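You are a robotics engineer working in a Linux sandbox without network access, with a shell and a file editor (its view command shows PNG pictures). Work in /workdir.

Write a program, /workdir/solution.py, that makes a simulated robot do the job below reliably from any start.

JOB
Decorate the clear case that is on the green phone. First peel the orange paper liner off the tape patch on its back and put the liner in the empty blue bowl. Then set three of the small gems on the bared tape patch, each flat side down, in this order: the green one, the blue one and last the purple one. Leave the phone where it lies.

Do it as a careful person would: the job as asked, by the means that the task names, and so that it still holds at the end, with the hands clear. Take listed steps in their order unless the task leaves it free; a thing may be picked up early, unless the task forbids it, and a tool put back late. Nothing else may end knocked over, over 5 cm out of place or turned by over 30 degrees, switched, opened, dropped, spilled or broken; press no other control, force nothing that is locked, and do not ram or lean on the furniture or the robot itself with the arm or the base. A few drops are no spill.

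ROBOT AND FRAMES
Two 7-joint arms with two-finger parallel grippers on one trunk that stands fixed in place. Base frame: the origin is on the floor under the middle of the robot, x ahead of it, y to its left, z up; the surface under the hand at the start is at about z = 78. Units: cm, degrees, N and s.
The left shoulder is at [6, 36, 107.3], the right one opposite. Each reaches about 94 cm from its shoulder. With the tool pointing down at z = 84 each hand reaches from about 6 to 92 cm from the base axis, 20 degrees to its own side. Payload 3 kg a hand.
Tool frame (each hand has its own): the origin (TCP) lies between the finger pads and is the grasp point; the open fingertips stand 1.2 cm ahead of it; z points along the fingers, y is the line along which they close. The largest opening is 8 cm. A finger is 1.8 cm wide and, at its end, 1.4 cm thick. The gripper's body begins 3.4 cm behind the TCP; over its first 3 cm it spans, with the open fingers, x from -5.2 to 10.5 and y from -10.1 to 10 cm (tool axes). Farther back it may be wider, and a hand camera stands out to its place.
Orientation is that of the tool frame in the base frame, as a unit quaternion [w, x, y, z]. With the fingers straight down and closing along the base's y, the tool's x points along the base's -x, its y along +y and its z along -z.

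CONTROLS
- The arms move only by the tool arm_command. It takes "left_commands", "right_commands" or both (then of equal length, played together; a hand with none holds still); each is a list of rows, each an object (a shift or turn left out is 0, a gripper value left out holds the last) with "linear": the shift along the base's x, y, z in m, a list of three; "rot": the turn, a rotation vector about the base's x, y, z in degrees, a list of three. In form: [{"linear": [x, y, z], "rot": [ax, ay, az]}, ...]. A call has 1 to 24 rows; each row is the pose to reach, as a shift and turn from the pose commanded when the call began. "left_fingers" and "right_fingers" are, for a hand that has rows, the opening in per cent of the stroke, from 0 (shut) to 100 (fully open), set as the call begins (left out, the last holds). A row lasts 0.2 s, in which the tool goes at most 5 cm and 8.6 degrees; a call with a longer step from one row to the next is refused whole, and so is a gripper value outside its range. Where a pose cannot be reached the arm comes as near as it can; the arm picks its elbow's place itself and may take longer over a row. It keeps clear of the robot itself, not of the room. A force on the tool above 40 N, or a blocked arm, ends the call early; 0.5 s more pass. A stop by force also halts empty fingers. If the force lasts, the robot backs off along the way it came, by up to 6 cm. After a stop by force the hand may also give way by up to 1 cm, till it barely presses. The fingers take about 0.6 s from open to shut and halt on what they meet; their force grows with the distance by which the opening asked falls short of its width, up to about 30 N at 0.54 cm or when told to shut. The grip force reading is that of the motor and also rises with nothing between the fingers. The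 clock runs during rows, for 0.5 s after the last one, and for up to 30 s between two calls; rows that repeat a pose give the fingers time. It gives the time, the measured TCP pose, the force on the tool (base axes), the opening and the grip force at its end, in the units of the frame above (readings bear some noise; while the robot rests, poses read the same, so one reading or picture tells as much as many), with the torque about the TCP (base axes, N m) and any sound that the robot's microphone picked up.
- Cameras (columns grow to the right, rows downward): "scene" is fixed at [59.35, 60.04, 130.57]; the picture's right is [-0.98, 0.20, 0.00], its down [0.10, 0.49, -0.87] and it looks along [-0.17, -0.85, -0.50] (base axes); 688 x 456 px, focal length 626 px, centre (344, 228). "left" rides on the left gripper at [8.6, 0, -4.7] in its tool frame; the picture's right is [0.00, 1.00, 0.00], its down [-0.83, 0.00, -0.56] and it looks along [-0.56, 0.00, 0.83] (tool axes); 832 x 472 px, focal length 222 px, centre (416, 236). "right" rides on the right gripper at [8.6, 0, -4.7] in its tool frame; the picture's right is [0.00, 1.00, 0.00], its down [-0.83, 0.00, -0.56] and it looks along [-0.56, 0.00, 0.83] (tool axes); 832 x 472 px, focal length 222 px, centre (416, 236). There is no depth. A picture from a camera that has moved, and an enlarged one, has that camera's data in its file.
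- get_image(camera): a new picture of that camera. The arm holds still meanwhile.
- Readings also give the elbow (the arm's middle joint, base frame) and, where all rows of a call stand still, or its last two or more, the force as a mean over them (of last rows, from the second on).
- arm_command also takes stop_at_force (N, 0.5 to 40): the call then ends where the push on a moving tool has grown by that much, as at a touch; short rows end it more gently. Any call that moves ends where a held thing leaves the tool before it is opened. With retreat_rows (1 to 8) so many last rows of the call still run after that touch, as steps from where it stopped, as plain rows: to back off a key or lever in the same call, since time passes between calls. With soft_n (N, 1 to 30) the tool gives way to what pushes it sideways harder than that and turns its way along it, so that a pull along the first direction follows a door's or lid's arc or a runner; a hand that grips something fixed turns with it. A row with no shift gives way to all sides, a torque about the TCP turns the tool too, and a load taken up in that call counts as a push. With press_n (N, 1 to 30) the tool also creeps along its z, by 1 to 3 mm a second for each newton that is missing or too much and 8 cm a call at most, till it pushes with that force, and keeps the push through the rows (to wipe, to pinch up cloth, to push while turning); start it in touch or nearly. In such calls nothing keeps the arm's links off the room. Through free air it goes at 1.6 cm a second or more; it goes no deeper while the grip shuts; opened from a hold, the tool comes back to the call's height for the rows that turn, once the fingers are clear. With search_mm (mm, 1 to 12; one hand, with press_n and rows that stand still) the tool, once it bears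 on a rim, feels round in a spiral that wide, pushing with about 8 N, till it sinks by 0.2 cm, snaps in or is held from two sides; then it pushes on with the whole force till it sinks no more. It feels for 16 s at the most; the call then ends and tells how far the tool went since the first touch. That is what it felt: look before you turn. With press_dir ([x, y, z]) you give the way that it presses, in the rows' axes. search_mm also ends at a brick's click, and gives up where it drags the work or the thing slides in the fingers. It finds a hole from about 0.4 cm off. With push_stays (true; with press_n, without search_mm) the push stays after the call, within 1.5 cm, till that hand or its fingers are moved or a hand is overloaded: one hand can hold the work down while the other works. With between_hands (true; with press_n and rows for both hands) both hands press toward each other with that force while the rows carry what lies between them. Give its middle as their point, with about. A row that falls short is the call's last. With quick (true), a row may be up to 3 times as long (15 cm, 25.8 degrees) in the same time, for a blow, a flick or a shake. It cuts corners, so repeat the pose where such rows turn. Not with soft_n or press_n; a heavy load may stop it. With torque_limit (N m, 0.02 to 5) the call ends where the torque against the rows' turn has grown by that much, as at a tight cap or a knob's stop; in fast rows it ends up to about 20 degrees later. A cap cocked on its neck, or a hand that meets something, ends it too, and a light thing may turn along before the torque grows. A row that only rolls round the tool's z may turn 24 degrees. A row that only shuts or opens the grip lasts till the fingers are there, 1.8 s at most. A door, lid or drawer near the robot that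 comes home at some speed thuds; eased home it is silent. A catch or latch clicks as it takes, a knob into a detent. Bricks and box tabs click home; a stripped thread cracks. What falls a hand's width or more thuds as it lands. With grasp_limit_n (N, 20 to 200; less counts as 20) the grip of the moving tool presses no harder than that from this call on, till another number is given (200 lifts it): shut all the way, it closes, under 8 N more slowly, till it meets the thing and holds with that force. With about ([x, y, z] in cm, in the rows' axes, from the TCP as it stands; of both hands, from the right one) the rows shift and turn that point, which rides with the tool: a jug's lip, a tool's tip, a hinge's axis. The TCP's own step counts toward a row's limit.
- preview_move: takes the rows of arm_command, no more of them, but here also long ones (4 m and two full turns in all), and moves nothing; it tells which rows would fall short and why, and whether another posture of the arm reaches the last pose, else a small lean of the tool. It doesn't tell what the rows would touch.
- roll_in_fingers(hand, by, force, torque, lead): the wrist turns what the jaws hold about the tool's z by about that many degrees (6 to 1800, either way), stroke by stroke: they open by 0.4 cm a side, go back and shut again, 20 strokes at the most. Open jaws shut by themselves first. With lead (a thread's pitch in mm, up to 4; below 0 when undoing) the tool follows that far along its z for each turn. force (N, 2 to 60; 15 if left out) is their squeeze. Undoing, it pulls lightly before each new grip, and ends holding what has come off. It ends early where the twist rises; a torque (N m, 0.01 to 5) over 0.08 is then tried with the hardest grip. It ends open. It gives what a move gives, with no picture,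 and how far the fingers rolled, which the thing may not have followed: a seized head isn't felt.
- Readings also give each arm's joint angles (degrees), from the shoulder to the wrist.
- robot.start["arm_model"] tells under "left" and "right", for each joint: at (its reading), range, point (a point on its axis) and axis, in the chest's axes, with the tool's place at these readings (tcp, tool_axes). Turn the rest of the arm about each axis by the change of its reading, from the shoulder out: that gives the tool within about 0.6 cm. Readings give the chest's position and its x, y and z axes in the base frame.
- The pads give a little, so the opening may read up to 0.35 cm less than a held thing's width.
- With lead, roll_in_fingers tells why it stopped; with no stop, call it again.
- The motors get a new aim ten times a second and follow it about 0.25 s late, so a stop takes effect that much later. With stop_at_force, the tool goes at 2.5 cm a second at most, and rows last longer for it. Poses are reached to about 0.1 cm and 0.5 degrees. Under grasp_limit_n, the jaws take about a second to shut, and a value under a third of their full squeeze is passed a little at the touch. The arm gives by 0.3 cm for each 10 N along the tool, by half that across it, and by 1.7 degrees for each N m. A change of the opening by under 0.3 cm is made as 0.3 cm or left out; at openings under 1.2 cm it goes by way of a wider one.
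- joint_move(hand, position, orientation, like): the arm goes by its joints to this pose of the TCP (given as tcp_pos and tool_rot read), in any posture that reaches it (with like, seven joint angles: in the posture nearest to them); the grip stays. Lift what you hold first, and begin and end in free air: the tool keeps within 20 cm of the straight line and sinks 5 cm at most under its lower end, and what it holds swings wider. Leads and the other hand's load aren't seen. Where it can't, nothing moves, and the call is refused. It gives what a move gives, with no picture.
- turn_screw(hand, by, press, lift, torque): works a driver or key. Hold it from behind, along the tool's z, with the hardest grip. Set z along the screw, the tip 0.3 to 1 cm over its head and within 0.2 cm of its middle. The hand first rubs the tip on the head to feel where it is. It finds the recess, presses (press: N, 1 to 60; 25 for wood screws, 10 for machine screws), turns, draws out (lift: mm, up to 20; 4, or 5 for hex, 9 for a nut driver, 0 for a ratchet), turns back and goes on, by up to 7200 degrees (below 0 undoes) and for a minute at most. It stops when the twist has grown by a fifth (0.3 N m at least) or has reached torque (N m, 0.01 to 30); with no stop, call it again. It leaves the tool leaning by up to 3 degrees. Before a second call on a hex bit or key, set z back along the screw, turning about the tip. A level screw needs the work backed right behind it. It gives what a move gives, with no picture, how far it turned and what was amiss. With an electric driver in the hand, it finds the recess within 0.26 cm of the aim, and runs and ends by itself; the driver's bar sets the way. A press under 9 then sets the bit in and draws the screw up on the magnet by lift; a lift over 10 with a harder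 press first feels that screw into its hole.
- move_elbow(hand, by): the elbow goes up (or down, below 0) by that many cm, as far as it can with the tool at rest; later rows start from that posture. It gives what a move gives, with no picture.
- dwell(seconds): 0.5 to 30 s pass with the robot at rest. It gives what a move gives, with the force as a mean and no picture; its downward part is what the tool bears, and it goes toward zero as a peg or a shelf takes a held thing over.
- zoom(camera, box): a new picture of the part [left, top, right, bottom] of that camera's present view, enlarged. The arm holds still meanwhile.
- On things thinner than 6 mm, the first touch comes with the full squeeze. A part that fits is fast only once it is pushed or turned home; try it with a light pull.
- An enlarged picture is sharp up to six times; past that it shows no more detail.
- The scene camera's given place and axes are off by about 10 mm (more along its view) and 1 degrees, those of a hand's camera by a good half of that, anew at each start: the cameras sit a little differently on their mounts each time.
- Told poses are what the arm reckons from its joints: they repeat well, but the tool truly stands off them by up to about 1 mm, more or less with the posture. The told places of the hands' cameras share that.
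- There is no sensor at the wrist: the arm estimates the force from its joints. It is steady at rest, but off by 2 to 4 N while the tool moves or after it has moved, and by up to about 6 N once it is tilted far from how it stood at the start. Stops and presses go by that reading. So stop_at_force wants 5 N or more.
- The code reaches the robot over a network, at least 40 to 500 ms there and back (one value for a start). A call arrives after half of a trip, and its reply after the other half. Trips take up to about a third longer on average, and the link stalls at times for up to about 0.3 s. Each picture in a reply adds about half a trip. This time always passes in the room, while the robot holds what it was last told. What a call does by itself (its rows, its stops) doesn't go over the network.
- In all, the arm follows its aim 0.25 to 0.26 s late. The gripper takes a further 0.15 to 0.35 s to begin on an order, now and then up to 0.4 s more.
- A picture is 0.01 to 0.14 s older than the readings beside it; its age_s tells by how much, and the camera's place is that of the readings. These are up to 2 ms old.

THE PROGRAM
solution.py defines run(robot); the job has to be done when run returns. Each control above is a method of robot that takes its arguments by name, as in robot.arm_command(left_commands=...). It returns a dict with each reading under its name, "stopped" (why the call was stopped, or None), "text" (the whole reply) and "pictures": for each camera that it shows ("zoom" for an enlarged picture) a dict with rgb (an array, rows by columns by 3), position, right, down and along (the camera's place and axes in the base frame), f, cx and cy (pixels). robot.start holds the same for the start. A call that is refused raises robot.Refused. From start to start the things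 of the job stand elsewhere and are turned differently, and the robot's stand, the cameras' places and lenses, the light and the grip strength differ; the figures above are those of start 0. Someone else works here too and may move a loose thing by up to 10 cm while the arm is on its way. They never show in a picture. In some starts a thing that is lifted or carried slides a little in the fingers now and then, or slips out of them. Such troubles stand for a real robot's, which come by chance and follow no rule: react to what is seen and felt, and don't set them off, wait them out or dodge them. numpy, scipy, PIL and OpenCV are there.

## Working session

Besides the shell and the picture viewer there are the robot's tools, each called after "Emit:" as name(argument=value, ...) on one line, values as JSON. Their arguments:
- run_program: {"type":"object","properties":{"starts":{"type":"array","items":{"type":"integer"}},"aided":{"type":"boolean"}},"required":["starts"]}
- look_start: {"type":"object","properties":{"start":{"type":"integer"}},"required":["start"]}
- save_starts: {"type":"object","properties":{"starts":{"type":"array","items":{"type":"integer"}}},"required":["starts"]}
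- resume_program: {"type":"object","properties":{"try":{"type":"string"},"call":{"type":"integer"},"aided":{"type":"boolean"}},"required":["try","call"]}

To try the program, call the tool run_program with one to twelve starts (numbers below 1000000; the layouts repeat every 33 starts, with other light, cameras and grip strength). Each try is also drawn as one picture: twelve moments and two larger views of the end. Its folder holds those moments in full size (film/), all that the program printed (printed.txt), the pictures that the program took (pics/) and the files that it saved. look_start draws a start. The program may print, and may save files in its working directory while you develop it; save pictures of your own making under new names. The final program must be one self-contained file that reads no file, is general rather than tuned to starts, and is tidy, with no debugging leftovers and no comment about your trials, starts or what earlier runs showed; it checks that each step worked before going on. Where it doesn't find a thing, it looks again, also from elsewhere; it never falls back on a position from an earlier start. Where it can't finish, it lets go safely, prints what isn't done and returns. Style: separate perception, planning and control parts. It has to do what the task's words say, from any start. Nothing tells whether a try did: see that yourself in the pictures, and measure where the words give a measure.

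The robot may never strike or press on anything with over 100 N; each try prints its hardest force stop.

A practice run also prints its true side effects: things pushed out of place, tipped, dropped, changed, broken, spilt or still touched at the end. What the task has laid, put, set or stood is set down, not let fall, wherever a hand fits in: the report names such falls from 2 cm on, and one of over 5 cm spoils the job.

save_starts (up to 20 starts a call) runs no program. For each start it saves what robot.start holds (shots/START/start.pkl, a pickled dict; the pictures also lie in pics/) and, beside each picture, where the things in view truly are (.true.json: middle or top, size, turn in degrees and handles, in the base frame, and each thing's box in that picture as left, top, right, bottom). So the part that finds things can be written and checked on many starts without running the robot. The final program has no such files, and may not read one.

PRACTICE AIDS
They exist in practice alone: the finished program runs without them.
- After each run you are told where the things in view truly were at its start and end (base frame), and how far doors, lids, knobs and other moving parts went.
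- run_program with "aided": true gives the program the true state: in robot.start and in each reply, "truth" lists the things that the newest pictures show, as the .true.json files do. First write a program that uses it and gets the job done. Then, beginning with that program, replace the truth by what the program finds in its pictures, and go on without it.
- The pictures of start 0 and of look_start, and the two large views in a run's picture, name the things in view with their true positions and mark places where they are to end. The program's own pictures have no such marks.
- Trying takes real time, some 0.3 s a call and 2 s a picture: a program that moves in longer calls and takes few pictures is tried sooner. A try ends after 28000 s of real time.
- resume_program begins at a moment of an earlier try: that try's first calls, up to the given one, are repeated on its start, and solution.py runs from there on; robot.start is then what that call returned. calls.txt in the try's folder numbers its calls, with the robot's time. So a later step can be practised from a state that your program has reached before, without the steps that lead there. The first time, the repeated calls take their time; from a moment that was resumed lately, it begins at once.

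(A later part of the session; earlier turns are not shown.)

View /workdir/tmp/end.png

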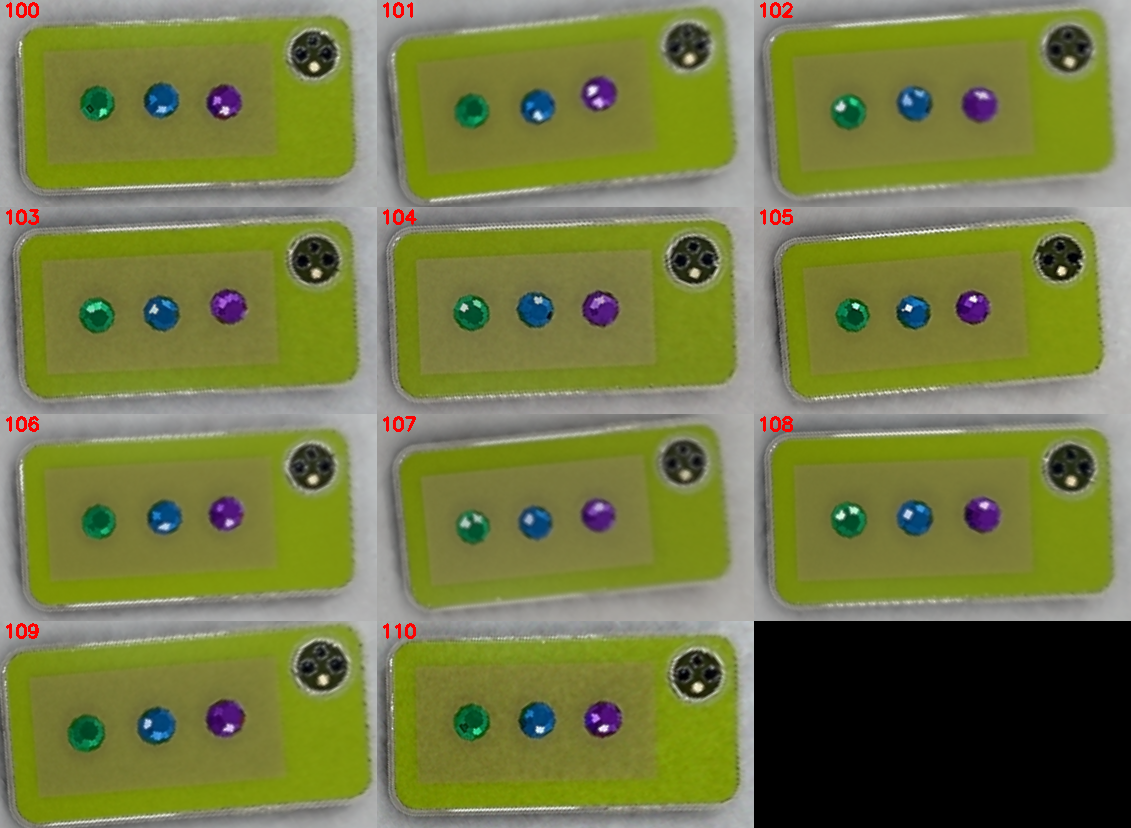

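View /workdir/runs/055_start100/film.png

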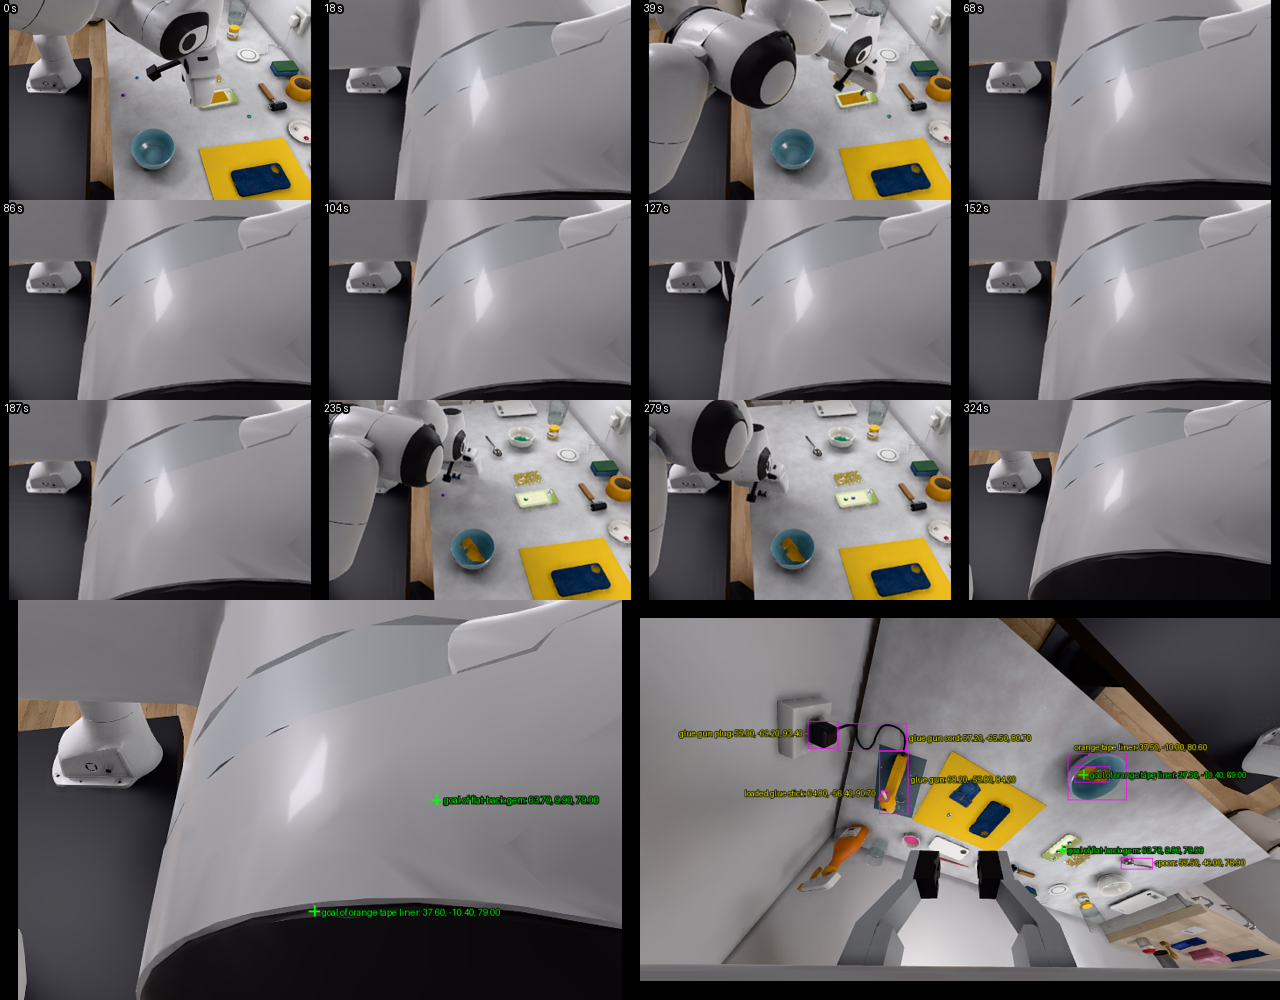

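```bash
cd /workdir; ls runs/055_start102; for f in runs/0[345][0-9]_start*/log.txt; do grep -B2 -A2 -HE "^  [0-9.]+ [lr] n" $f | grep -vE "changed by as much" | grep -E "hand\)|blocked|above" | cut -c1-230; done | head -20
```

```text
calls.txt
film
film.png
pics
printed.txt
solution.py
runs/030_start10/log.txt:  90.8 l n4 op4.82  -> 64.84,4.62,79.03 y4 l0.3 gap 4.66 gf 3.4 F [0.1, 0.4, 1.8] ft hand): the held thing left the tool; the commanded pose is now the  
runs/030_start10/log.txt:  94.1 l n4 op4.50  -> 64.85,4.62,79.03 y4 l0.3 gap 4.44 gf 2.6 F [-0.3, 0.2, 1.6] ft hand): the held thing left the tool; the commanded pose is now the  
runs/030_start10/log.txt:  97.5 l n4 op4.18  -> 64.86,4.59,79.03 y4 l0.3 gap 4.11 gf 1.8 F [-0.2, 0.0, 2.2] ft hand): the held thing left the tool; the commanded pose is now the  
runs/030_start10/log.txt:  104.5 l n4 op3.54  -> 64.87,4.58,79.02 y4 l0.3 gap 3.4 gf 0.9 F [-0.5, -0.8, 2.5] ft hand): the held thing left the tool; the commanded pose is now the  
runs/030_start11/log.txt:  85.9 l n4 op4.82  -> 59.74,4.62,78.97 y4 l0.1 gap 4.8 gf 2.9 F [0.3, 1.3, 1.2] ft hand): the held thing left the tool; the commanded pose is now the  
runs/030_start11/log.txt:  89.1 l n4 op4.50  -> 59.74,4.60,78.97 y4 l0.1 gap 4.5 gf 2.4 F [0.3, 0.9, 1.1] ft hand): the held thing left the tool; the commanded pose is now the  
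runs/030_start11/log.txt:  92.4 l n4 op4.18  -> 59.75,4.58,78.97 y4 l0.1 gap 4.15 gf 2.0 F [0.6, 1.1, 1.8] ft hand): the held thing left the tool; the commanded pose is now the  
runs/030_start14/log.txt:  81.5 r n4 op4.82  -> 54.74,4.45,78.96 y4 l-0.0 gap 4.75 gf 1.2 F [1.0, -0.1, 2.5] ght hand): the held thing left the tool; the commanded pose is now the 
runs/030_start14/log.txt:  87.7 r n4 op4.18  -> 54.74,4.51,78.96 y4 l-0.0 gap 4.06 gf 0.8 F [0.5, -0.4, 2.3] ght hand): the held thing left the tool; the commanded pose is now the 
runs/030_start27/log.txt:  93.0 l n4 op5.14  -> 59.83,4.52,79.03 y4 l0.0 gap 5.08 gf 0.1 F [-0.9, 0.3, 3.9] ft hand): the held thing left the tool; the commanded pose is now the  
runs/030_start27/log.txt:  107.5 l n4 op3.86  -> 59.85,4.52,79.04 y4 l0.1 gap 3.78 gf 2.0 F [-0.6, -0.3, 4.0] ft hand): the held thing left the tool; the commanded pose is now the  
runs/030_start27/log.txt:  112.8 l n4   -> 59.80,4.59,79.12 y4 l0.1 gap 3.51 gf 0.9 F [0.9, -1.4, 3.3] ft hand): the held thing left the tool; the commanded pose is now the  
runs/030_start7/log.txt:  101.7 r n4 op5.14  -> 64.79,-0.32,78.99 y5 l0.2 gap 5.01 gf 2.9 F [-0.4, 0.9, 1.0] ght hand): the held thing left the tool; the commanded pose is now the 
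runs/030_start7/log.txt:  105.3 r n4 op4.82  -> 64.84,-0.31,79.04 y5 l0.2 gap 4.78 gf 3.5 F [-0.3, -0.2, 1.7] ght hand): the held thing left the tool; the commanded pose is now the 
runs/030_start7/log.txt:  108.8 r n4 op4.50  -> 64.85,-0.24,79.00 y5 l0.2 gap 4.36 gf 2.3 F [0.2, 0.2, 1.0] ght hand): the held thing left the tool; the commanded pose is now the 
runs/030_start7/log.txt:  120.0 r n4 op3.54  -> 64.90,-0.20,79.00 y5 l0.2 gap 3.41 gf 3.7 F [2.2, -0.2, 1.0] ght hand): the held thing left the tool; the commanded pose is now the 
runs/030_start8/log.txt:  103.9 r n4 op4.82  -> 59.97,-0.38,79.15 y5 l-0.3 gap 4.79 gf 2.9 F [-0.9, 0.1, 2.3] ght hand): the held thing left the tool; the commanded pose is now the 
runs/030_start8/log.txt:  107.4 r n4 op4.50  -> 59.99,-0.38,79.15 y5 l-0.2 gap 4.46 gf 1.9 F [0.4, 0.6, 2.0] ght hand): the held thing left the tool; the commanded pose is now the 
runs/030_start8/log.txt:  120.1 r n4   -> 59.92,-0.41,79.12 y5 l-0.0 gap 3.53 gf 2.7 F [0.8, -0.7, 1.7] ght hand): the held thing left the tool; the commanded pose is now the 
runs/030_start8/log.txt:  315.7 r n4 op2.05  -> 26.45,2.60,78.06 y2 l-0.1 gap 2.06 gf 0.0 F [0.4, 0.1, -0.5] ght hand): the force on the tool passed its limit at 40 N (the reading 
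```

```bash
cd /workdir; grep -H "passed its limit" runs/0{28,30,32,33,50,51,52}_start*/log.txt | sed 's/runs\///; s/log.txt://; s/[a-z]* hand): the force on the tool passed its//' | cut -c1-150; echo; f=runs/030_start8/log.txt; grep -B7 -A6 "passed its limit" $f | cut -c1-130 | head -16
```

```text
028_start17/  200.1 l n4  {'press_n': 4} -> 45.77,40.93,78.05 y7 l0.0 gap 2.65 gf 0.1 F [0.3, -0.1, 0.4]  limit at 40 N (the readings 
030_start8/  315.7 r n4 op2.05  -> 26.45,2.60,78.06 y2 l-0.1 gap 2.06 gf 0.0 F [0.4, 0.1, -0.5]  limit at 40 N (the reading 
032_start16/  251.2 l n24  {'stop_at_force': 5} -> 63.66,5.05,79.03 y3 l-0.2 gap 1.52 gf 2.6 F [-0.4, 1.2, 0.4]  limit at 40 N (the reading 
032_start9/  177.7 r n24  {'stop_at_force': 5} -> 60.57,4.65,79.01 y6 l-0.1 gap 1.5 gf 1.2 F [-0.7, -0.9, -1.4]  limit at 40 N (the readin 
051_start14/  85.1 r n4 op4.82  -> 54.81,4.39,78.97 y4 l-0.0 gap 4.76 gf 0.8 F [-0.3, -0.1, 1.8]  limit at 40 N (the reading 
051_start17/  355.1 l n4 op1.65  -> 73.63,7.74,79.11 y-53 l-0.1 gap 1.7 gf 0.1 F [-0.6, 0.1, 1.1]  limit at 40 N (the readings 

  300.9 r n2   -> 26.47,2.58,80.05 y2 l-0.0 gap 2.69 gf 0.1 F [-0.1, -1.5, 0.6]  
  302.4 r n3  {'stop_at_force': 8} -> 26.38,2.68,78.85 y2 l0.0 gap 2.69 gf 0.0 F [0.4, 0.2, 0.9]  
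  307.0 r n24  {'stop_at_force': 5} -> 26.49,2.72,78.07 y2 l0.0 gap 2.69 gf 0.0 F [0.6, 0.3, 1.9] ight hand): the force on the too
  308.7 r n4  {'press_n': 4} -> 26.48,2.69,78.07 y2 l0.0 gap 2.65 gf 0.1 F [0.3, 2.7, 4.2]  
  310.4 r n4 op2.35  -> 26.48,2.64,78.06 y2 l0.1 gap 2.35 gf 0.1 F [-0.8, 0.5, 4.2]  
  312.2 r n4 op2.00  -> 26.48,2.63,78.06 y2 l0.1 gap 2.05 gf 0.1 F [-0.5, 0.8, 4.3]  
  314.3 r n4 op1.65  -> 26.48,2.63,78.06 y2 l0.1 gap 1.66 gf 0.5 F [-0.5, 1.0, 4.6]  
  315.7 r n4 op2.05  -> 26.45,2.60,78.06 y2 l-0.1 gap 2.06 gf 0.0 F [0.4, 0.1, -0.5] ght hand): the force on the tool passed its l
  318.0 r n7   -> 26.43,2.64,78.69 y2 l-0.2 gap 2.06 gf 0.2 F [-1.2, 0.8, -2.7]  
  319.7 r n4 op2.07  -> 26.42,2.65,78.68 y2 l-0.2 gap 2.06 gf 0.0 F [-1.2, 0.8, -2.6]  
  321.6 r n4 op1.42  -> 26.42,2.65,78.68 y2 l-0.2 gap 1.46 gf 0.0 F [-1.2, 0.8, -2.5]  
  323.4 r n4 op1.55  -> 26.42,2.65,78.68 y2 l-0.2 gap 1.46 gf 0.2 F [-1.2, 0.8, -2.6]  
  324.9 r n3   -> 26.42,2.63,78.56 y2 l0.3 gap 1.46 gf 0.0 F [-0.2, -0.5, -0.6]  
  329.6 r n19   -> 26.42,2.62,78.06 y2 l0.1 gap 1.52 gf 1.5 F [-2.1, -1.9, 9.8]  
```

Emit:
run_program(starts=[111,112,113,114,115,116,117,118,119,120,121])

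```text
start 111: the program ran to its end; ended at 422 s after 212 calls; force stops 1, the hardest at 40 N; side effects: none; picture: runs/056_start111/film.png
truly, at the start (base frame, cm): orange tape liner middle [58.6, 4.9, 79.0], its own corners [[53.1, 7.1, 79.0], [53.5, 2.0, 79.0], [64.0, 2.8, 79.0], [63.6, 7.9, 79.0]], 100% lying open; soaking bowl middle [32.9, -14.6, 81.0], turned -137.0 degrees; flat-back gem middle [53.6, -1.7, 78.2], turned 88.0 degrees; taped case back top [58.7, 5.0, 79.0], turned -86.0 degrees; flat-back gem middle [29.9, 14.0, 78.2], turned -31.0 degrees; flat-back gem middle [21.8, 4.4, 78.2], turned 9.0 degrees; water bead pouch middle [59.7, 16.4, 78.6]; bead bowl middle [64.0, 41.0, 80.8], turned -90.0 degrees; spoon middle [50.5, 41.0, 78.9], turned -82.0 degrees; denim phone case middle [62.0, -28.5, 78.9], turned -89.0 degrees; charging pad middle [83.0, 28.5, 78.4], turned -90.0 degrees; dry beads jar lid middle [81.0, 44.0, 83.0], turned -90.0 degrees; clear phone case middle [59.9, 5.1, 78.5], turned -86.0 degrees; phone middle [59.9, 5.1, 78.5], turned -86.0 degrees; yellow backdrop board middle [61.5, -33.5, 78.2], turned -91.0 degrees; dry beads jar middle [81.0, 44.0, 80.6], turned -90.0 degrees
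truly, at the end (base frame, cm): orange tape liner middle [32.2, -15.8, 81.5], its own corners [[29.6, -11.7, 79.6], [27.2, -13.8, 82.2], [34.3, -20.4, 83.6], [37.5, -17.3, 81.1]], 82% lying open; soaking bowl middle [32.9, -14.6, 81.0], turned -137.0 degrees; flat-back gem middle [55.9, 4.8, 79.3], turned -179.0 degrees; taped case back top [58.8, 5.0, 79.0], turned -87.0 degrees; flat-back gem middle [58.8, 5.1, 79.3], turned -60.0 degrees; flat-back gem middle [61.7, 5.1, 79.3], turned 11.0 degrees; loaded glue stick middle [59.8, -61.4, 90.7], slid to 0.0 (shut 0.0, open 4.6); glue gun plug middle [50.0, -74.2, 93.4], turned 180.0 degrees; glue gun middle [63.2, -60.8, 84.2], turned 10.0 degrees; spoon middle [50.5, 41.0, 78.9], turned -82.0 degrees; denim pocket middle [57.2, -41.1, 78.6], its own corners [[53.0, -37.6, 78.5], [52.3, -43.6, 78.5], [57.2, -44.8, 78.8], [58.1, -37.6, 78.7]], 77% lying open; glue gun trigger middle [64.2, -60.6, 82.7], slid to -0.0 (shut 0.0, open 1.1); bead bowl middle [64.0, 41.0, 80.8], turned -90.0 degrees
truly, parts that move: loaded glue stick slides from 0 (shut) to 46 (open) mm: 0 at the start, 0 to 0 on the way, 0 at the end; rubber roll turns from 0 (shut) to 360 (open) degrees: 0 at the start, 0 to 0 on the way, 0 at the end; phone power key slides from 0 (shut) to 0 (open) mm: -0 at the start, -0 to -0 on the way, -0 at the end; glue gun switch slides from 0 (shut) to 8 (open) mm: -0 at the start, -0 to -0 on the way, -0 at the end; glue gun trigger slides from 0 (shut) to 11 (open) mm: -0 at the start, -0 to -0 on the way, -0 at the end; power key cover slides from 0 (shut) to 1 (open) mm: -0 at the start, -0 to -0 on the way, -0 at the end
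Trying again: the fingers missed the blue gem.
Trying again: the blue gem has moved.
The liner is in the bowl and the gems are on the tape.

start 112: the program ran to its end; ended at 310 s after 185 calls; force stops 0; side effects: none; picture: runs/056_start112/film.png
truly, at the start (base frame, cm): orange tape liner middle [68.6, -0.1, 79.0], its own corners [[63.2, 2.1, 79.0], [63.5, -3.0, 79.0], [74.0, -2.2, 79.0], [73.6, 2.9, 79.0]], 100% lying open; soaking bowl middle [47.5, -1.3, 81.0], turned -63.0 degrees; flat-back gem middle [76.8, -13.3, 78.2], turned -26.0 degrees; taped case back top [68.7, 0.0, 79.0], turned -86.0 degrees; flat-back gem middle [62.1, 21.9, 78.2], turned 155.0 degrees; flat-back gem middle [35.2, -8.9, 78.2], turned 141.0 degrees; spoon middle [60.5, 36.0, 78.9], turned -82.0 degrees; denim phone case middle [72.0, -33.5, 78.9], turned -89.0 degrees; water bead pouch middle [69.7, 11.4, 78.6]; bead bowl middle [74.0, 36.0, 80.8], turned -90.0 degrees; yellow backdrop board middle [71.5, -38.5, 78.2], turned -91.0 degrees; clear phone case middle [69.9, 0.1, 78.5], turned -86.0 degrees; denim pocket middle [67.2, -46.2, 78.6], its own corners [[63.0, -42.6, 78.5], [62.3, -48.6, 78.5], [67.2, -49.8, 78.8], [68.1, -42.6, 78.7]], 77% lying open; phone middle [69.9, 0.1, 78.5], turned -86.0 degrees; brass jeans button middle [77.0, -46.5, 78.6], turned -90.0 degrees
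truly, at the end (base frame, cm): orange tape liner middle [47.9, -1.5, 80.8], its own corners [[45.0, 0.3, 78.7], [44.5, 0.9, 79.0], [49.9, -6.4, 82.0], [53.1, -2.4, 82.2]], 73% lying open; soaking bowl middle [47.5, -1.3, 81.0], turned -63.0 degrees; flat-back gem middle [65.3, -0.3, 79.3], turned -38.0 degrees; taped case back top [68.3, -0.1, 79.0], turned -86.0 degrees; flat-back gem middle [68.2, 0.0, 79.3], turned 174.0 degrees; flat-back gem middle [71.0, 0.1, 79.3], turned 149.0 degrees; loaded glue stick middle [69.8, -66.4, 90.7], slid to 0.0 (shut 0.0, open 4.6); glue gun plug middle [60.0, -79.2, 93.4], turned 180.0 degrees
truly, parts that move: loaded glue stick slides from 0 (shut) to 46 (open) mm: 0 at the start, 0 to 0 on the way, 0 at the end; rubber roll turns from 0 (shut) to 360 (open) degrees: 0 at the start, 0 to 0 on the way, 0 at the end; phone power key slides from 0 (shut) to 0 (open) mm: -0 at the start, -0 to -0 on the way, -0 at the end; power key cover slides from 0 (shut) to 1 (open) mm: -0 at the start, -0 to -0 on the way, -0 at the end; phone volume up key slides from 0 (shut) to 0 (open) mm: -0 at the start, -0 to -0 on the way, -0 at the end; phone volume down key slides from 0 (shut) to 0 (open) mm: -0 at the start, -0 to -0 on the way, -0 at the end; volume up key cover slides from 0 (shut) to 1 (open) mm: -0 at the start, -0 to -0 on the way, -0 at the end
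The liner is in the bowl and the gems are on the tape.

start 113: the program ran to its end; ended at 312 s after 188 calls; force stops 0; side effects: none; picture: runs/056_start113/film.png
truly, at the start (base frame, cm): orange tape liner middle [58.6, 4.9, 79.0], its own corners [[53.2, 7.1, 79.0], [53.5, 2.0, 79.0], [64.0, 2.8, 79.0], [63.6, 7.9, 79.0]], 100% lying open; soaking bowl middle [38.9, 11.2, 81.0], turned -69.0 degrees; flat-back gem middle [62.4, -10.2, 78.2], turned 16.0 degrees; taped case back top [58.7, 5.0, 79.0], turned -86.0 degrees; flat-back gem middle [24.5, 19.8, 78.2], turned -154.0 degrees; flat-back gem middle [42.0, 0.0, 78.2], turned -71.0 degrees; denim phone case middle [62.0, -28.5, 78.9], turned -89.0 degrees; yellow backdrop board middle [61.5, -33.5, 78.2], turned -91.0 degrees; spoon middle [50.5, 41.0, 78.9], turned -82.0 degrees; bead bowl middle [64.0, 41.0, 80.8], turned -90.0 degrees; flat-back gem middle [82.1, -13.2, 78.6], turned -39.0 degrees; flat-back gem middle [83.5, -17.3, 78.6], turned -90.0 degrees; gem dish middle [83.5, -15.0, 78.7], turned -90.0 degrees; denim pocket middle [57.2, -41.2, 78.6], its own corners [[53.0, -37.6, 78.5], [52.3, -43.6, 78.5], [57.2, -44.8, 78.8], [58.1, -37.6, 78.7]], 77% lying open; brass jeans button middle [67.0, -41.5, 78.6], turned -90.0 degrees; water bead pouch middle [59.7, 16.4, 78.6]
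truly, at the end (base frame, cm): orange tape liner middle [38.9, 11.3, 80.1], its own corners [[35.7, 7.3, 80.3], [37.0, 9.4, 79.3], [43.3, 14.2, 80.7], [38.5, 16.0, 80.2]], 62% lying open; soaking bowl middle [38.9, 11.2, 81.0], turned -69.0 degrees; flat-back gem middle [55.5, 4.5, 79.3], turned 7.0 degrees; taped case back top [58.5, 4.9, 79.0], turned -83.0 degrees; flat-back gem middle [58.4, 4.8, 79.3], turned 116.0 degrees; flat-back gem middle [61.2, 5.1, 79.3], turned 7.0 degrees; loaded glue stick middle [59.8, -61.4, 90.7], slid to 0.0 (shut 0.0, open 4.6); glue gun plug middle [50.0, -74.2, 93.4], turned 180.0 degrees; glue gun middle [63.2, -60.8, 84.2], turned 10.0 degrees; spoon middle [50.5, 41.0, 78.9], turned -82.0 degrees; denim pocket middle [57.2, -41.2, 78.6], its own corners [[53.0, -37.6, 78.5], [52.3, -43.6, 78.5], [57.2, -44.8, 78.8], [58.1, -37.6, 78.7]], 77% lying open; glue gun trigger middle [64.2, -60.7, 82.7], slid to -0.0 (shut 0.0, open 1.1); bead bowl middle [64.0, 41.0, 80.8], turned -90.0 degrees
truly, parts that move: rubber roll turns from 0 (shut) to 360 (open) degrees: 0 at the start, 0 to 0 on the way, 0 at the end; loaded glue stick slides from 0 (shut) to 46 (open) mm: 0 at the start, 0 to 0 on the way, 0 at the end; phone power key slides from 0 (shut) to 0 (open) mm: -0 at the start, -0 to -0 on the way, -0 at the end; glue gun trigger slides from 0 (shut) to 11 (open) mm: -0 at the start, -0 to -0 on the way, -0 at the end; glue gun switch slides from 0 (shut) to 8 (open) mm: -0 at the start, -0 to -0 on the way, -0 at the end; phone volume down key slides from 0 (shut) to 0 (open) mm: -0 at the start, -0 to -0 on the way, -0 at the end; phone volume up key slides from 0 (shut) to 0 (open) mm: -0 at the start, -0 to -0 on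 the way, -0 at the end; power key cover slides from 0 (shut) to 1 (open) mm: -0 at the start, -0 to -0 on the way, -0 at the end
The liner is in the bowl and the gems are on the tape.

start 114: the program ran to its end; ended at 332 s after 182 calls; force stops 0; side effects: none; picture: runs/056_start114/film.png
truly, at the start (base frame, cm): orange tape liner middle [63.6, 9.9, 79.0], its own corners [[58.1, 12.1, 79.0], [58.5, 7.0, 79.0], [69.0, 7.8, 79.0], [68.6, 12.9, 79.0]], 100% lying open; soaking bowl middle [31.4, -12.4, 81.0], turned -118.0 degrees; flat-back gem middle [63.6, -4.4, 78.2], turned 26.0 degrees; taped case back top [63.7, 10.0, 79.0], turned -86.0 degrees; flat-back gem middle [46.4, 30.7, 78.2], turned -112.0 degrees; flat-back gem middle [37.2, 2.7, 78.2], turned 8.0 degrees; water bead pouch middle [64.7, 21.4, 78.6]; spoon middle [55.5, 46.0, 78.9], turned -82.0 degrees; bead bowl middle [69.0, 46.0, 80.8], turned -90.0 degrees; clear phone case middle [64.9, 10.1, 78.5], turned -86.0 degrees; phone middle [64.9, 10.1, 78.5], turned -86.0 degrees; denim phone case middle [67.0, -23.5, 78.9], turned -89.0 degrees; charging pad middle [88.0, 33.5, 78.4], turned -90.0 degrees; dry beads jar lid middle [86.0, 49.0, 83.0], turned -90.0 degrees; yellow backdrop board middle [66.5, -28.5, 78.2], turned -91.0 degrees; dry beads jar middle [86.0, 49.0, 80.6], turned -90.0 degrees
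truly, at the end (base frame, cm): orange tape liner middle [31.9, -12.6, 80.9], its own corners [[29.4, -9.7, 78.7], [29.1, -9.7, 78.7], [33.5, -17.7, 82.2], [37.0, -13.8, 82.4]], 70% lying open; soaking bowl middle [31.4, -12.4, 81.0], turned -118.0 degrees; flat-back gem middle [60.5, 9.9, 79.3], turned 66.0 degrees; taped case back top [63.4, 10.1, 79.0], turned -86.0 degrees; flat-back gem middle [63.4, 10.0, 79.3], turned -103.0 degrees; flat-back gem middle [66.2, 10.2, 79.3], turned 74.0 degrees; glue gun plug middle [55.0, -69.2, 93.4], turned 180.0 degrees; loaded glue stick middle [64.8, -56.4, 90.7], slid to 0.0 (shut 0.0, open 4.6); spoon middle [55.5, 46.0, 78.9], turned -82.0 degrees; glue gun middle [68.2, -55.8, 84.2], turned 10.0 degrees; glue gun cord middle [57.2, -65.5, 80.7]; glue gun trigger middle [69.2, -55.6, 82.7], slid to -0.0 (shut 0.0, open 1.1)
truly, parts that move: loaded glue stick slides from 0 (shut) to 46 (open) mm: 0 at the start, 0 to 0 on the way, 0 at the end; rubber roll turns from 0 (shut) to 360 (open) degrees: 0 at the start, 0 to 0 on the way, 0 at the end; phone power key slides from 0 (shut) to 0 (open) mm: -0 at the start, -0 to -0 on the way, -0 at the end; power key cover slides from 0 (shut) to 1 (open) mm: -0 at the start, -0 to -0 on the way, -0 at the end; glue gun switch slides from 0 (shut) to 8 (open) mm: -0 at the start, -0 to -0 on the way, -0 at the end; phone volume down key slides from 0 (shut) to 0 (open) mm: -0 at the start, -0 to -0 on the way, -0 at the end; volume down key cover slides from 0 (shut) to 1 (open) mm: -0 at the start, -0 to -0 on the way, -0 at the end; volume up key cover slides from 0 (shut) to 1 (open) mm: -0 at the start, -0 to -0 on the way, -0 at the end
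The liner is in the bowl and the gems are on the tape.

start 115: the program ran to its end; ended at 334 s after 195 calls; force stops 0; side effects: none; picture: runs/056_start115/film.png
truly, at the start (base frame, cm): orange tape liner middle [63.6, 4.9, 79.0], its own corners [[58.2, 7.1, 79.0], [58.5, 2.0, 79.0], [69.0, 2.8, 79.0], [68.6, 7.9, 79.0]], 100% lying open; soaking bowl middle [38.8, -25.8, 81.0], turned 139.0 degrees; flat-back gem middle [75.3, -5.3, 78.2], turned -178.0 degrees; taped case back top [63.7, 5.0, 79.0], turned -86.0 degrees; flat-back gem middle [60.1, 23.3, 78.2], turned 102.0 degrees; flat-back gem middle [41.9, 19.3, 78.2], turned -51.0 degrees; denim phone case middle [67.0, -28.5, 78.9], turned -89.0 degrees; yellow backdrop board middle [66.5, -33.5, 78.2], turned -91.0 degrees; denim pocket middle [62.2, -41.2, 78.6], its own corners [[58.0, -37.6, 78.5], [57.3, -43.6, 78.5], [62.2, -44.8, 78.8], [63.1, -37.6, 78.7]], 77% lying open; brass jeans button middle [72.0, -41.5, 78.6], turned -90.0 degrees; spoon middle [55.5, 41.0, 78.9], turned -82.0 degrees; white phone case middle [87.5, -33.5, 78.5], turned -3.0 degrees; flat-back gem middle [88.5, -17.3, 78.6], turned -90.0 degrees; flat-back gem middle [87.1, -13.2, 78.6], turned -39.0 degrees; gem dish middle [88.5, -15.0, 78.7], turned -90.0 degrees; water bead pouch middle [64.7, 16.4, 78.6]
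truly, at the end (base frame, cm): orange tape liner middle [38.7, -27.0, 81.3], its own corners [[36.6, -23.2, 78.7], [33.8, -25.8, 80.3], [40.1, -31.7, 83.9], [43.9, -28.4, 82.7]], 81% lying open; soaking bowl middle [38.8, -25.8, 81.0], turned 139.0 degrees; flat-back gem middle [60.7, 4.8, 79.3], turned -164.0 degrees; taped case back top [63.7, 5.0, 79.0], turned -86.0 degrees; flat-back gem middle [63.6, 4.9, 79.3], turned 159.0 degrees; flat-back gem middle [66.5, 5.1, 79.3], turned -23.0 degrees; glue gun plug middle [55.0, -74.2, 93.4], turned 180.0 degrees; loaded glue stick middle [64.8, -61.4, 90.7], slid to 0.0 (shut 0.0, open 4.6); glue gun switch middle [70.6, -60.4, 89.0], slid to -0.0 (shut 0.0, open 0.8); spoon middle [55.5, 41.0, 78.9], turned -82.0 degrees; glue gun middle [68.2, -60.8, 84.2], turned 10.0 degrees
truly, parts that move: loaded glue stick slides from 0 (shut) to 46 (open) mm: 0 at the start, 0 to 0 on the way, 0 at the end; glue gun switch slides from 0 (shut) to 8 (open) mm: -0 at the start, -0 to -0 on the way, -0 at the end; rubber roll turns from 0 (shut) to 360 (open) degrees: 0 at the start, 0 to 0 on the way, 0 at the end; phone power key slides from 0 (shut) to 0 (open) mm: -0 at the start, -0 to -0 on the way, -0 at the end; phone volume up key slides from 0 (shut) to 0 (open) mm: -0 at the start, -0 to -0 on the way, -0 at the end; phone volume down key slides from 0 (shut) to 0 (open) mm: -0 at the start, -0 to -0 on the way, -0 at the end; volume up key cover slides from 0 (shut) to 1 (open) mm: -0 at the start, -0 to -0 on the way, -0 at the end; volume down key cover slides from 0 (shut) to 1 (open) mm: -0 at the start, -0 to -0 on the way, -0 at the end
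Trying again: the green gem has moved.
The liner is in the bowl and the gems are on the tape.

start 116: the program ran to its end; ended at 313 s after 183 calls; force stops 0; side effects: none; picture: runs/056_start116/film.png
truly, at the start (base frame, cm): orange tape liner middle [68.6, 9.9, 79.0], its own corners [[63.1, 12.1, 79.0], [63.5, 7.0, 79.0], [74.0, 7.8, 79.0], [73.6, 12.9, 79.0]], 100% lying open; soaking bowl middle [38.9, 14.8, 81.0], turned 119.0 degrees; flat-back gem middle [79.7, -3.1, 78.2], turned -8.0 degrees; taped case back top [68.7, 10.0, 79.0], turned -86.0 degrees; flat-back gem middle [45.7, 41.0, 78.2], turned 172.0 degrees; flat-back gem middle [52.9, 1.7, 78.2], turned 157.0 degrees; spoon middle [60.5, 46.0, 78.9], turned -82.0 degrees; water bead pouch middle [69.7, 21.4, 78.6]; bead bowl middle [74.0, 46.0, 80.8], turned -90.0 degrees; clear phone case middle [69.9, 10.1, 78.5], turned -86.0 degrees; phone middle [69.9, 10.1, 78.5], turned -86.0 degrees; denim phone case middle [72.0, -23.5, 78.9], turned -89.0 degrees
truly, at the end (base frame, cm): orange tape liner middle [38.6, 14.4, 80.9], its own corners [[36.1, 15.7, 78.8], [35.1, 15.4, 79.1], [39.8, 10.0, 80.1], [42.6, 14.1, 78.7]], 58% lying open; soaking bowl middle [38.9, 14.8, 81.0], turned 119.0 degrees; flat-back gem middle [65.4, 9.8, 79.3], turned -32.0 degrees; taped case back top [68.3, 10.0, 79.0], turned -87.0 degrees; flat-back gem middle [68.2, 10.1, 79.3], turned 169.0 degrees; flat-back gem middle [71.0, 10.2, 79.3], turned -164.0 degrees; left filming lamp switch middle [42.8, -70.9, 110.3], turned to 7.0 degrees (shut -7.0, open 7.0); glue gun plug middle [60.0, -69.2, 93.4], turned 180.0 degrees; loaded glue stick middle [69.8, -56.4, 90.7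], slid to 0.0 (shut 0.0, open 4.6); spoon middle [60.5, 46.0, 78.9], turned -82.0 degrees
truly, parts that move: loaded glue stick slides from 0 (shut) to 46 (open) mm: 0 at the start, 0 to 0 on the way, 0 at the end; rubber roll turns from 0 (shut) to 360 (open) degrees: 0 at the start, 0 to 0 on the way, 0 at the end; phone power key slides from 0 (shut) to 0 (open) mm: -0 at the start, -0 to -0 on the way, -0 at the end; phone volume down key slides from 0 (shut) to 0 (open) mm: -0 at the start, -0 to -0 on the way, -0 at the end; phone volume up key slides from 0 (shut) to 0 (open) mm: -0 at the start, -0 to -0 on the way, -0 at the end; volume up key cover slides from 0 (shut) to 1 (open) mm: -0 at the start, -0 to -0 on the way, -0 at the end; volume down key cover slides from 0 (shut) to 1 (open) mm: -0 at the start, -0 to -0 on the way, -0 at the end; kitchen scale tare button slides from 0 (shut) to 2 (open) mm: -0 at the start, -0 to -0 on the way, -0 at the end
The liner is in the bowl and the gems are on the tape.

start 117: the program ran to its end; ended at 322 s after 186 calls; force stops 0; side effects: none; picture: runs/056_start117/film.png
truly, at the start (base frame, cm): orange tape liner middle [68.6, -0.1, 79.0], its own corners [[63.1, 2.1, 79.0], [63.5, -3.0, 79.0], [74.0, -2.2, 79.0], [73.6, 2.9, 79.0]], 100% lying open; soaking bowl middle [45.1, -26.1, 81.0], turned -51.0 degrees; flat-back gem middle [72.8, -9.4, 78.2], turned 136.0 degrees; taped case back top [68.7, 0.0, 79.0], turned -86.0 degrees; flat-back gem middle [31.5, 10.6, 78.2], turned -75.0 degrees; flat-back gem middle [58.9, 6.8, 78.2], turned 54.0 degrees; denim phone case middle [72.0, -33.5, 78.9], turned -89.0 degrees; denim pocket middle [67.2, -46.1, 78.6],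 its own corners [[63.0, -42.6, 78.5], [62.3, -48.6, 78.5], [67.2, -49.8, 78.8], [68.1, -42.6, 78.7]], 77% lying open; yellow backdrop board middle [71.5, -38.5, 78.2], turned -91.0 degrees; spoon middle [60.5, 36.0, 78.9], turned -82.0 degrees; water bead pouch middle [69.7, 11.4, 78.6]; brass jeans button middle [77.0, -46.5, 78.6], turned -90.0 degrees; clear phone case middle [69.9, 0.1, 78.5], turned -86.0 degrees; bead bowl middle [74.0, 36.0, 80.8], turned -90.0 degrees; phone middle [69.9, 0.1, 78.5], turned -86.0 degrees; loaded glue stick middle [69.8, -66.4, 90.7], slid to 0.0 (shut 0.0, open 4.6)
truly, at the end (base frame, cm): orange tape liner middle [45.3, -25.5, 80.4], its own corners [[39.9, -26.3, 80.3], [41.9, -27.4, 81.5], [50.4, -26.2, 80.9], [47.9, -21.7, 81.0]], 69% lying open; soaking bowl middle [45.1, -26.1, 81.0], turned -51.0 degrees; flat-back gem middle [65.8, -0.8, 79.3], turned 114.0 degrees; taped case back top [68.8, -0.4, 79.0], turned -84.0 degrees; flat-back gem middle [68.7, -0.5, 79.3], turned -67.0 degrees; flat-back gem middle [71.7, -0.3, 79.3], turned 86.0 degrees; loaded glue stick middle [69.8, -66.4, 90.7], slid to 0.0 (shut 0.0, open 4.6); glue gun plug middle [60.0, -79.2, 93.4], turned 180.0 degrees
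truly, parts that move: loaded glue stick slides from 0 (shut) to 46 (open) mm: 0 at the start, 0 to 0 on the way, 0 at the end; rubber roll turns from 0 (shut) to 360 (open) degrees: 0 at the start, 0 to 0 on the way, 0 at the end; phone power key slides from 0 (shut) to 0 (open) mm: -0 at the start, -0 to -0 on the way, -0 at the end; power key cover slides from 0 (shut) to 1 (open) mm: -0 at the start, -0 to -0 on the way, -0 at the end; phone volume down key slides from 0 (shut) to 0 (open) mm: -0 at the start, -0 to -0 on the way, -0 at the end; phone volume up key slides from 0 (shut) to 0 (open) mm: -0 at the start, -0 to -0 on the way, -0 at the end
The liner is in the bowl and the gems are on the tape.

start 118: the program ran to its end; ended at 331 s after 194 calls; force stops 0; side effects: none; picture: runs/056_start118/film.png
truly, at the start (base frame, cm): orange tape liner middle [63.6, -0.1, 79.0], its own corners [[58.1, 2.1, 79.0], [58.5, -3.0, 79.0], [69.0, -2.2, 79.0], [68.6, 2.9, 79.0]], 100% lying open; soaking bowl middle [38.7, -33.4, 81.0], turned -158.0 degrees; flat-back gem middle [72.4, -9.6, 78.2], turned -122.0 degrees; taped case back top [63.7, 0.0, 79.0], turned -86.0 degrees; flat-back gem middle [31.4, 2.3, 78.2], turned -25.0 degrees; flat-back gem middle [33.7, -1.2, 78.2], turned -99.0 degrees; denim phone case middle [67.0, -33.5, 78.9], turned -89.0 degrees; yellow backdrop board middle [66.5, -38.5, 78.2], turned -91.0 degrees; denim pocket middle [62.2, -46.1, 78.6], its own corners [[58.0, -42.6, 78.5], [57.3, -48.6, 78.5], [62.2, -49.8, 78.8], [63.1, -42.6, 78.7]], 77% lying open; brass jeans button middle [72.0, -46.5, 78.6], turned -90.0 degrees; water bead pouch middle [64.7, 11.4, 78.6]; clear phone case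 middle [64.9, 0.1, 78.5], turned -86.0 degrees; phone middle [64.9, 0.1, 78.5], turned -86.0 degrees; loaded glue stick middle [64.8, -66.4, 90.7], slid to 0.0 (shut 0.0, open 4.6); white phone case middle [87.5, -38.5, 78.5], turned -3.0 degrees; glue gun switch middle [70.6, -65.4, 89.0], slid to -0.0 (shut 0.0, open 0.8)
truly, at the end (base frame, cm): orange tape liner middle [39.1, -32.7, 80.5], its own corners [[36.7, -30.3, 81.4], [35.7, -29.0, 80.7], [38.7, -37.2, 78.8], [43.2, -36.1, 80.7]], 60% lying open; soaking bowl middle [38.7, -33.4, 81.0], turned -158.0 degrees; flat-back gem middle [60.6, 0.2, 79.3], turned -142.0 degrees; taped case back top [63.6, 0.1, 79.0], turned -88.0 degrees; flat-back gem middle [63.5, 0.1, 79.3], turned -109.0 degrees; flat-back gem middle [66.4, 0.0, 79.3], turned -43.0 degrees; loaded glue stick middle [64.8, -66.4, 90.7], slid to 0.0 (shut 0.0, open 4.6); glue gun plug middle [55.0, -79.2, 93.4], turned 180.0 degrees; denim pocket middle [62.2, -46.1, 78.6], its own corners [[58.0, -42.6, 78.5], [57.3, -48.6, 78.5], [62.2, -49.8, 78.8], [63.1, -42.6, 78.7]], 77% lying open; spoon middle [55.5, 36.0, 78.9], turned -82.0 degrees
truly, parts that move: loaded glue stick slides from 0 (shut) to 46 (open) mm: 0 at the start, 0 to 0 on the way, 0 at the end; glue gun switch slides from 0 (shut) to 8 (open) mm: -0 at the start, -0 to -0 on the way, -0 at the end; rubber roll turns from 0 (shut) to 360 (open) degrees: 0 at the start, 0 to 0 on the way, 0 at the end; phone power key slides from 0 (shut) to 0 (open) mm: -0 at the start, -0 to -0 on the way, -0 at the end; power key cover slides from 0 (shut) to 1 (open) mm: -0 at the start, -0 to -0 on the way, -0 at the end; phone volume down key slides from 0 (shut) to 0 (open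) mm: -0 at the start, -0 to -0 on the way, -0 at the end; glue gun trigger slides from 0 (shut) to 11 (open) mm: -0 at the start, -0 to -0 on the way, -0 at the end; phone volume up key slides from 0 (shut) to 0 (open) mm: -0 at the start, -0 to -0 on the way, -0 at the end
The liner is in the bowl and the gems are on the tape.

start 119: the program ran to its end; ended at 508 s after 254 calls; force stops 1, the hardest at 40 N; side effects: none; picture: runs/056_start119/film.png
truly, at the start (base frame, cm): orange tape liner middle [58.6, 4.9, 79.0], its own corners [[53.1, 7.1, 79.0], [53.5, 2.0, 79.0], [64.0, 2.8, 79.0], [63.6, 7.9, 79.0]], 100% lying open; soaking bowl middle [25.8, -11.4, 81.0], turned -169.0 degrees; flat-back gem middle [59.8, -2.3, 78.2], turned 117.0 degrees; taped case back top [58.7, 5.0, 79.0], turned -86.0 degrees; flat-back gem middle [48.5, 15.2, 78.2], turned 75.0 degrees; flat-back gem middle [24.8, 4.5, 78.2], turned -97.0 degrees; bead bowl middle [64.0, 41.0, 80.8], turned -90.0 degrees; water bead pouch middle [59.7, 16.4, 78.6]; denim phone case middle [62.0, -28.5, 78.9], turned -89.0 degrees; spoon middle [50.5, 41.0, 78.9], turned -82.0 degrees; charging pad middle [83.0, 28.5, 78.4], turned -90.0 degrees; dry beads jar lid middle [81.0, 44.0, 83.0], turned -90.0 degrees; yellow backdrop board middle [61.5, -33.5, 78.2], turned -91.0 degrees; flat-back gem middle [82.1, -13.1, 78.6], turned -39.0 degrees; clear phone case middle [59.9, 5.1, 78.5], turned -86.0 degrees; phone middle [59.9, 5.1, 78.5], turned -86.0 degrees
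truly, at the end (base frame, cm): orange tape liner middle [26.0, -10.7, 80.0], its own corners [[25.2, -6.6, 80.6], [24.8, -8.4, 80.6], [25.7, -15.3, 78.8], [29.9, -13.4, 80.6]], 65% lying open; soaking bowl middle [25.8, -11.4, 81.0], turned -169.0 degrees; flat-back gem middle [56.5, 5.1, 79.3], turned -179.0 degrees; taped case back top [59.4, 5.2, 79.0], turned -88.0 degrees; flat-back gem middle [59.3, 5.2, 79.3], turned 107.0 degrees; flat-back gem middle [62.3, 5.2, 79.3], turned -30.0 degrees; loaded glue stick middle [59.8, -61.4, 90.7], slid to 0.0 (shut 0.0, open 4.6); glue gun plug middle [50.0, -74.2, 93.4], turned 180.0 degrees; glue gun middle [63.2, -60.8, 84.2], turned 10.0 degrees; spoon middle [50.5, 41.0, 78.9], turned -82.0 degrees; denim pocket middle [57.2, -41.1, 78.6], its own corners [[53.0, -37.6, 78.5], [52.3, -43.6, 78.5], [57.2, -44.8, 78.8], [58.1, -37.6, 78.7]], 77% lying open; glue gun trigger middle [64.2, -60.6, 82.7], slid to -0.0 (shut 0.0, open 1.1); bead bowl middle [64.0, 41.0, 80.8], turned -90.0 degrees
truly, parts that move: rubber roll turns from 0 (shut) to 360 (open) degrees: 0 at the start, 0 to 0 on the way, 0 at the end; loaded glue stick slides from 0 (shut) to 46 (open) mm: 0 at the start, 0 to 0 on the way, 0 at the end; phone power key slides from 0 (shut) to 0 (open) mm: -0 at the start, -0 to -0 on the way, -0 at the end; glue gun trigger slides from 0 (shut) to 11 (open) mm: -0 at the start, -0 to -0 on the way, -0 at the end; power key cover slides from 0 (shut) to 1 (open) mm: -0 at the start, -0 to -0 on the way, -0 at the end; glue gun switch slides from 0 (shut) to 8 (open) mm: -0 at the start, -0 to -0 on the way, -0 at the end
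Trying again: the blue gem is not where it was seen.
Trying again: the fingers missed the purple gem.
Trying again: the purple gem has moved.
Trying again: the purple gem is not where it was seen.
Trying again: the fingers missed the purple gem.
The liner is in the bowl and the gems are on the tape.

start 120: the program ran to its end; ended at 349 s after 185 calls; force stops 1, the hardest at 40 N; side effects: none; picture: runs/056_start120/film.png
truly, at the start (base frame, cm): orange tape liner middle [68.6, -0.1, 79.0], its own corners [[63.2, 2.1, 79.0], [63.5, -3.0, 79.0], [74.0, -2.2, 79.0], [73.6, 2.9, 79.0]], 100% lying open; soaking bowl middle [40.1, 0.9, 81.0], turned 96.0 degrees; flat-back gem middle [55.1, -7.3, 78.2], turned 114.0 degrees; taped case back top [68.7, 0.0, 79.0], turned -86.0 degrees; flat-back gem middle [43.3, 23.3, 78.2], turned -69.0 degrees; flat-back gem middle [36.6, 13.5, 78.2], turned 115.0 degrees; spoon middle [60.5, 36.0, 78.9], turned -82.0 degrees; denim phone case middle [72.0, -33.5, 78.9], turned -89.0 degrees; yellow backdrop board middle [71.5, -38.5, 78.2], turned -91.0 degrees; denim pocket middle [67.2, -46.2, 78.6], its own corners [[63.0, -42.6, 78.5], [62.3, -48.6, 78.5], [67.2, -49.8, 78.8], [68.1, -42.6, 78.7]], 77% lying open; bead bowl middle [74.0, 36.0, 80.8], turned -90.0 degrees; brass jeans button middle [77.0, -46.5, 78.6], turned -90.0 degrees; clear phone case middle [69.9, 0.1, 78.5], turned -86.0 degrees; phone middle [69.9, 0.1, 78.5], turned -86.0 degrees; water bead pouch middle [69.7, 11.4, 78.6]; flat-back gem middle [92.1, -18.2, 78.6], turned -39.0 degrees
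truly, at the end (base frame, cm): orange tape liner middle [40.3, 1.9, 81.0], its own corners [[37.8, 0.7, 78.7], [36.6, -0.2, 78.7], [45.6, 1.6, 82.0], [43.1, 5.9, 83.2]], 68% lying open; soaking bowl middle [40.1, 0.9, 81.0], turned 96.0 degrees; flat-back gem middle [65.4, 0.1, 79.3], turned 77.0 degrees; taped case back top [68.6, 0.2, 79.0], turned -87.0 degrees; flat-back gem middle [68.3, 0.2, 79.3], turned -123.0 degrees; flat-back gem middle [71.3, 0.4, 79.3], turned 158.0 degrees; glue gun plug middle [60.0, -79.2, 93.4], turned 180.0 degrees; loaded glue stick middle [69.8, -66.4, 90.7], slid to 0.0 (shut 0.0, open 4.6)
truly, parts that move: loaded glue stick slides from 0 (shut) to 46 (open) mm: 0 at the start, 0 to 0 on the way, 0 at the end; kitchen scale tare button slides from 0 (shut) to 2 (open) mm: -0 at the start, -0 to -0 on the way, -0 at the end; rubber roll turns from 0 (shut) to 360 (open) degrees: 0 at the start, 0 to 0 on the way, 0 at the end; phone power key slides from 0 (shut) to 0 (open) mm: -0 at the start, -0 to -0 on the way, -0 at the end
The liner is in the bowl and the gems are on the tape.

start 121: the program ran to its end; ended at 317 s after 188 calls; force stops 0; side effects: none; picture: runs/056_start121/film.png
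truly, at the start (base frame, cm): orange tape liner middle [58.6, -0.1, 79.0], its own corners [[53.2, 2.1, 79.0], [53.5, -3.0, 79.0], [64.0, -2.2, 79.0], [63.6, 2.9, 79.0]], 100% lying open; soaking bowl middle [34.3, -7.2, 81.0], turned -122.0 degrees; flat-back gem middle [73.1, -12.3, 78.2], turned -108.0 degrees; taped case back top [58.7, 0.0, 79.0], turned -86.0 degrees; flat-back gem middle [24.2, 20.9, 78.2], turned 15.0 degrees; flat-back gem middle [48.6, 2.2, 78.2], turned -164.0 degrees; denim phone case middle [62.0, -33.5, 78.9], turned -89.0 degrees; spoon middle [50.5, 36.0, 78.9], turned -82.0 degrees; water bead pouch middle [59.7, 11.4, 78.6]; yellow backdrop board middle [61.5, -38.5, 78.2], turned -91.0 degrees; bead bowl middle [64.0, 36.0, 80.8], turned -90.0 degrees; denim pocket middle [57.2, -46.2, 78.6], its own corners [[53.0, -42.6, 78.5], [52.3, -48.6, 78.5], [57.2, -49.8, 78.8], [58.1, -42.6, 78.7]], 77% lying open; clear phone case middle [59.9, 0.1, 78.5], turned -86.0 degrees; phone middle [59.9, 0.1, 78.5], turned -86.0 degrees; brass jeans button middle [67.0, -46.5, 78.6], turned -90.0 degrees; flat-back gem middle [82.1, -18.2, 78.6], turned -39.0 degrees
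truly, at the end (base frame, cm): orange tape liner middle [34.8, -7.1, 80.3], its own corners [[32.8, -2.9, 79.7], [32.6, -4.1, 80.1], [35.0, -12.3, 80.7], [39.1, -9.2, 80.5]], 65% lying open; soaking bowl middle [34.3, -7.2, 81.0], turned -122.0 degrees; flat-back gem middle [55.8, -0.3, 79.3], turned -119.0 degrees; taped case back top [58.8, 0.0, 79.0], turned -83.0 degrees; flat-back gem middle [58.7, -0.1, 79.3], turned -29.0 degrees; flat-back gem middle [61.5, 0.2, 79.3], turned -130.0 degrees; loaded glue stick middle [59.8, -66.4, 90.7], slid to 0.0 (shut 0.0, open 4.6); glue gun plug middle [50.0, -79.2, 93.4], turned 180.0 degrees; glue gun switch middle [65.5, -65.4, 89.0], slid to -0.0 (shut 0.0, open 0.8); denim pocket middle [57.2, -46.2, 78.6], its own corners [[53.0, -42.6, 78.5], [52.3, -48.6, 78.5], [57.2, -49.8, 78.8], [58.1, -42.6, 78.7]], 77% lying open; glue gun middle [63.2, -65.8, 84.2], turned 10.0 degrees; spoon middle [50.5, 36.0, 78.9], turned -82.0 degrees
truly, parts that move: loaded glue stick slides from 0 (shut) to 46 (open) mm: 0 at the start, 0 to 0 on the way, 0 at the end; rubber roll turns from 0 (shut) to 360 (open) degrees: 0 at the start, 0 to 0 on the way, 0 at the end; phone power key slides from 0 (shut) to 0 (open) mm: -0 at the start, -0 to -0 on the way, -0 at the end; power key cover slides from 0 (shut) to 1 (open) mm: -0 at the start, -0 to -0 on the way, -0 at the end; glue gun switch slides from 0 (shut) to 8 (open) mm: -0 at the start, -0 to -0 on the way, -0 at the end; phone volume down key slides from 0 (shut) to 0 (open) mm: -0 at the start, -0 to -0 on the way, -0 at the end; phone volume up key slides from 0 (shut) to 0 (open) mm: -0 at the start, -0 to -0 on the way, -0 at the end; volume up key cover slides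 from 0 (shut) to 1 (open) mm: -0 at the start, -0 to -0 on the way, -0 at the end
The liner is in the bowl and the gems are on the tape.
```

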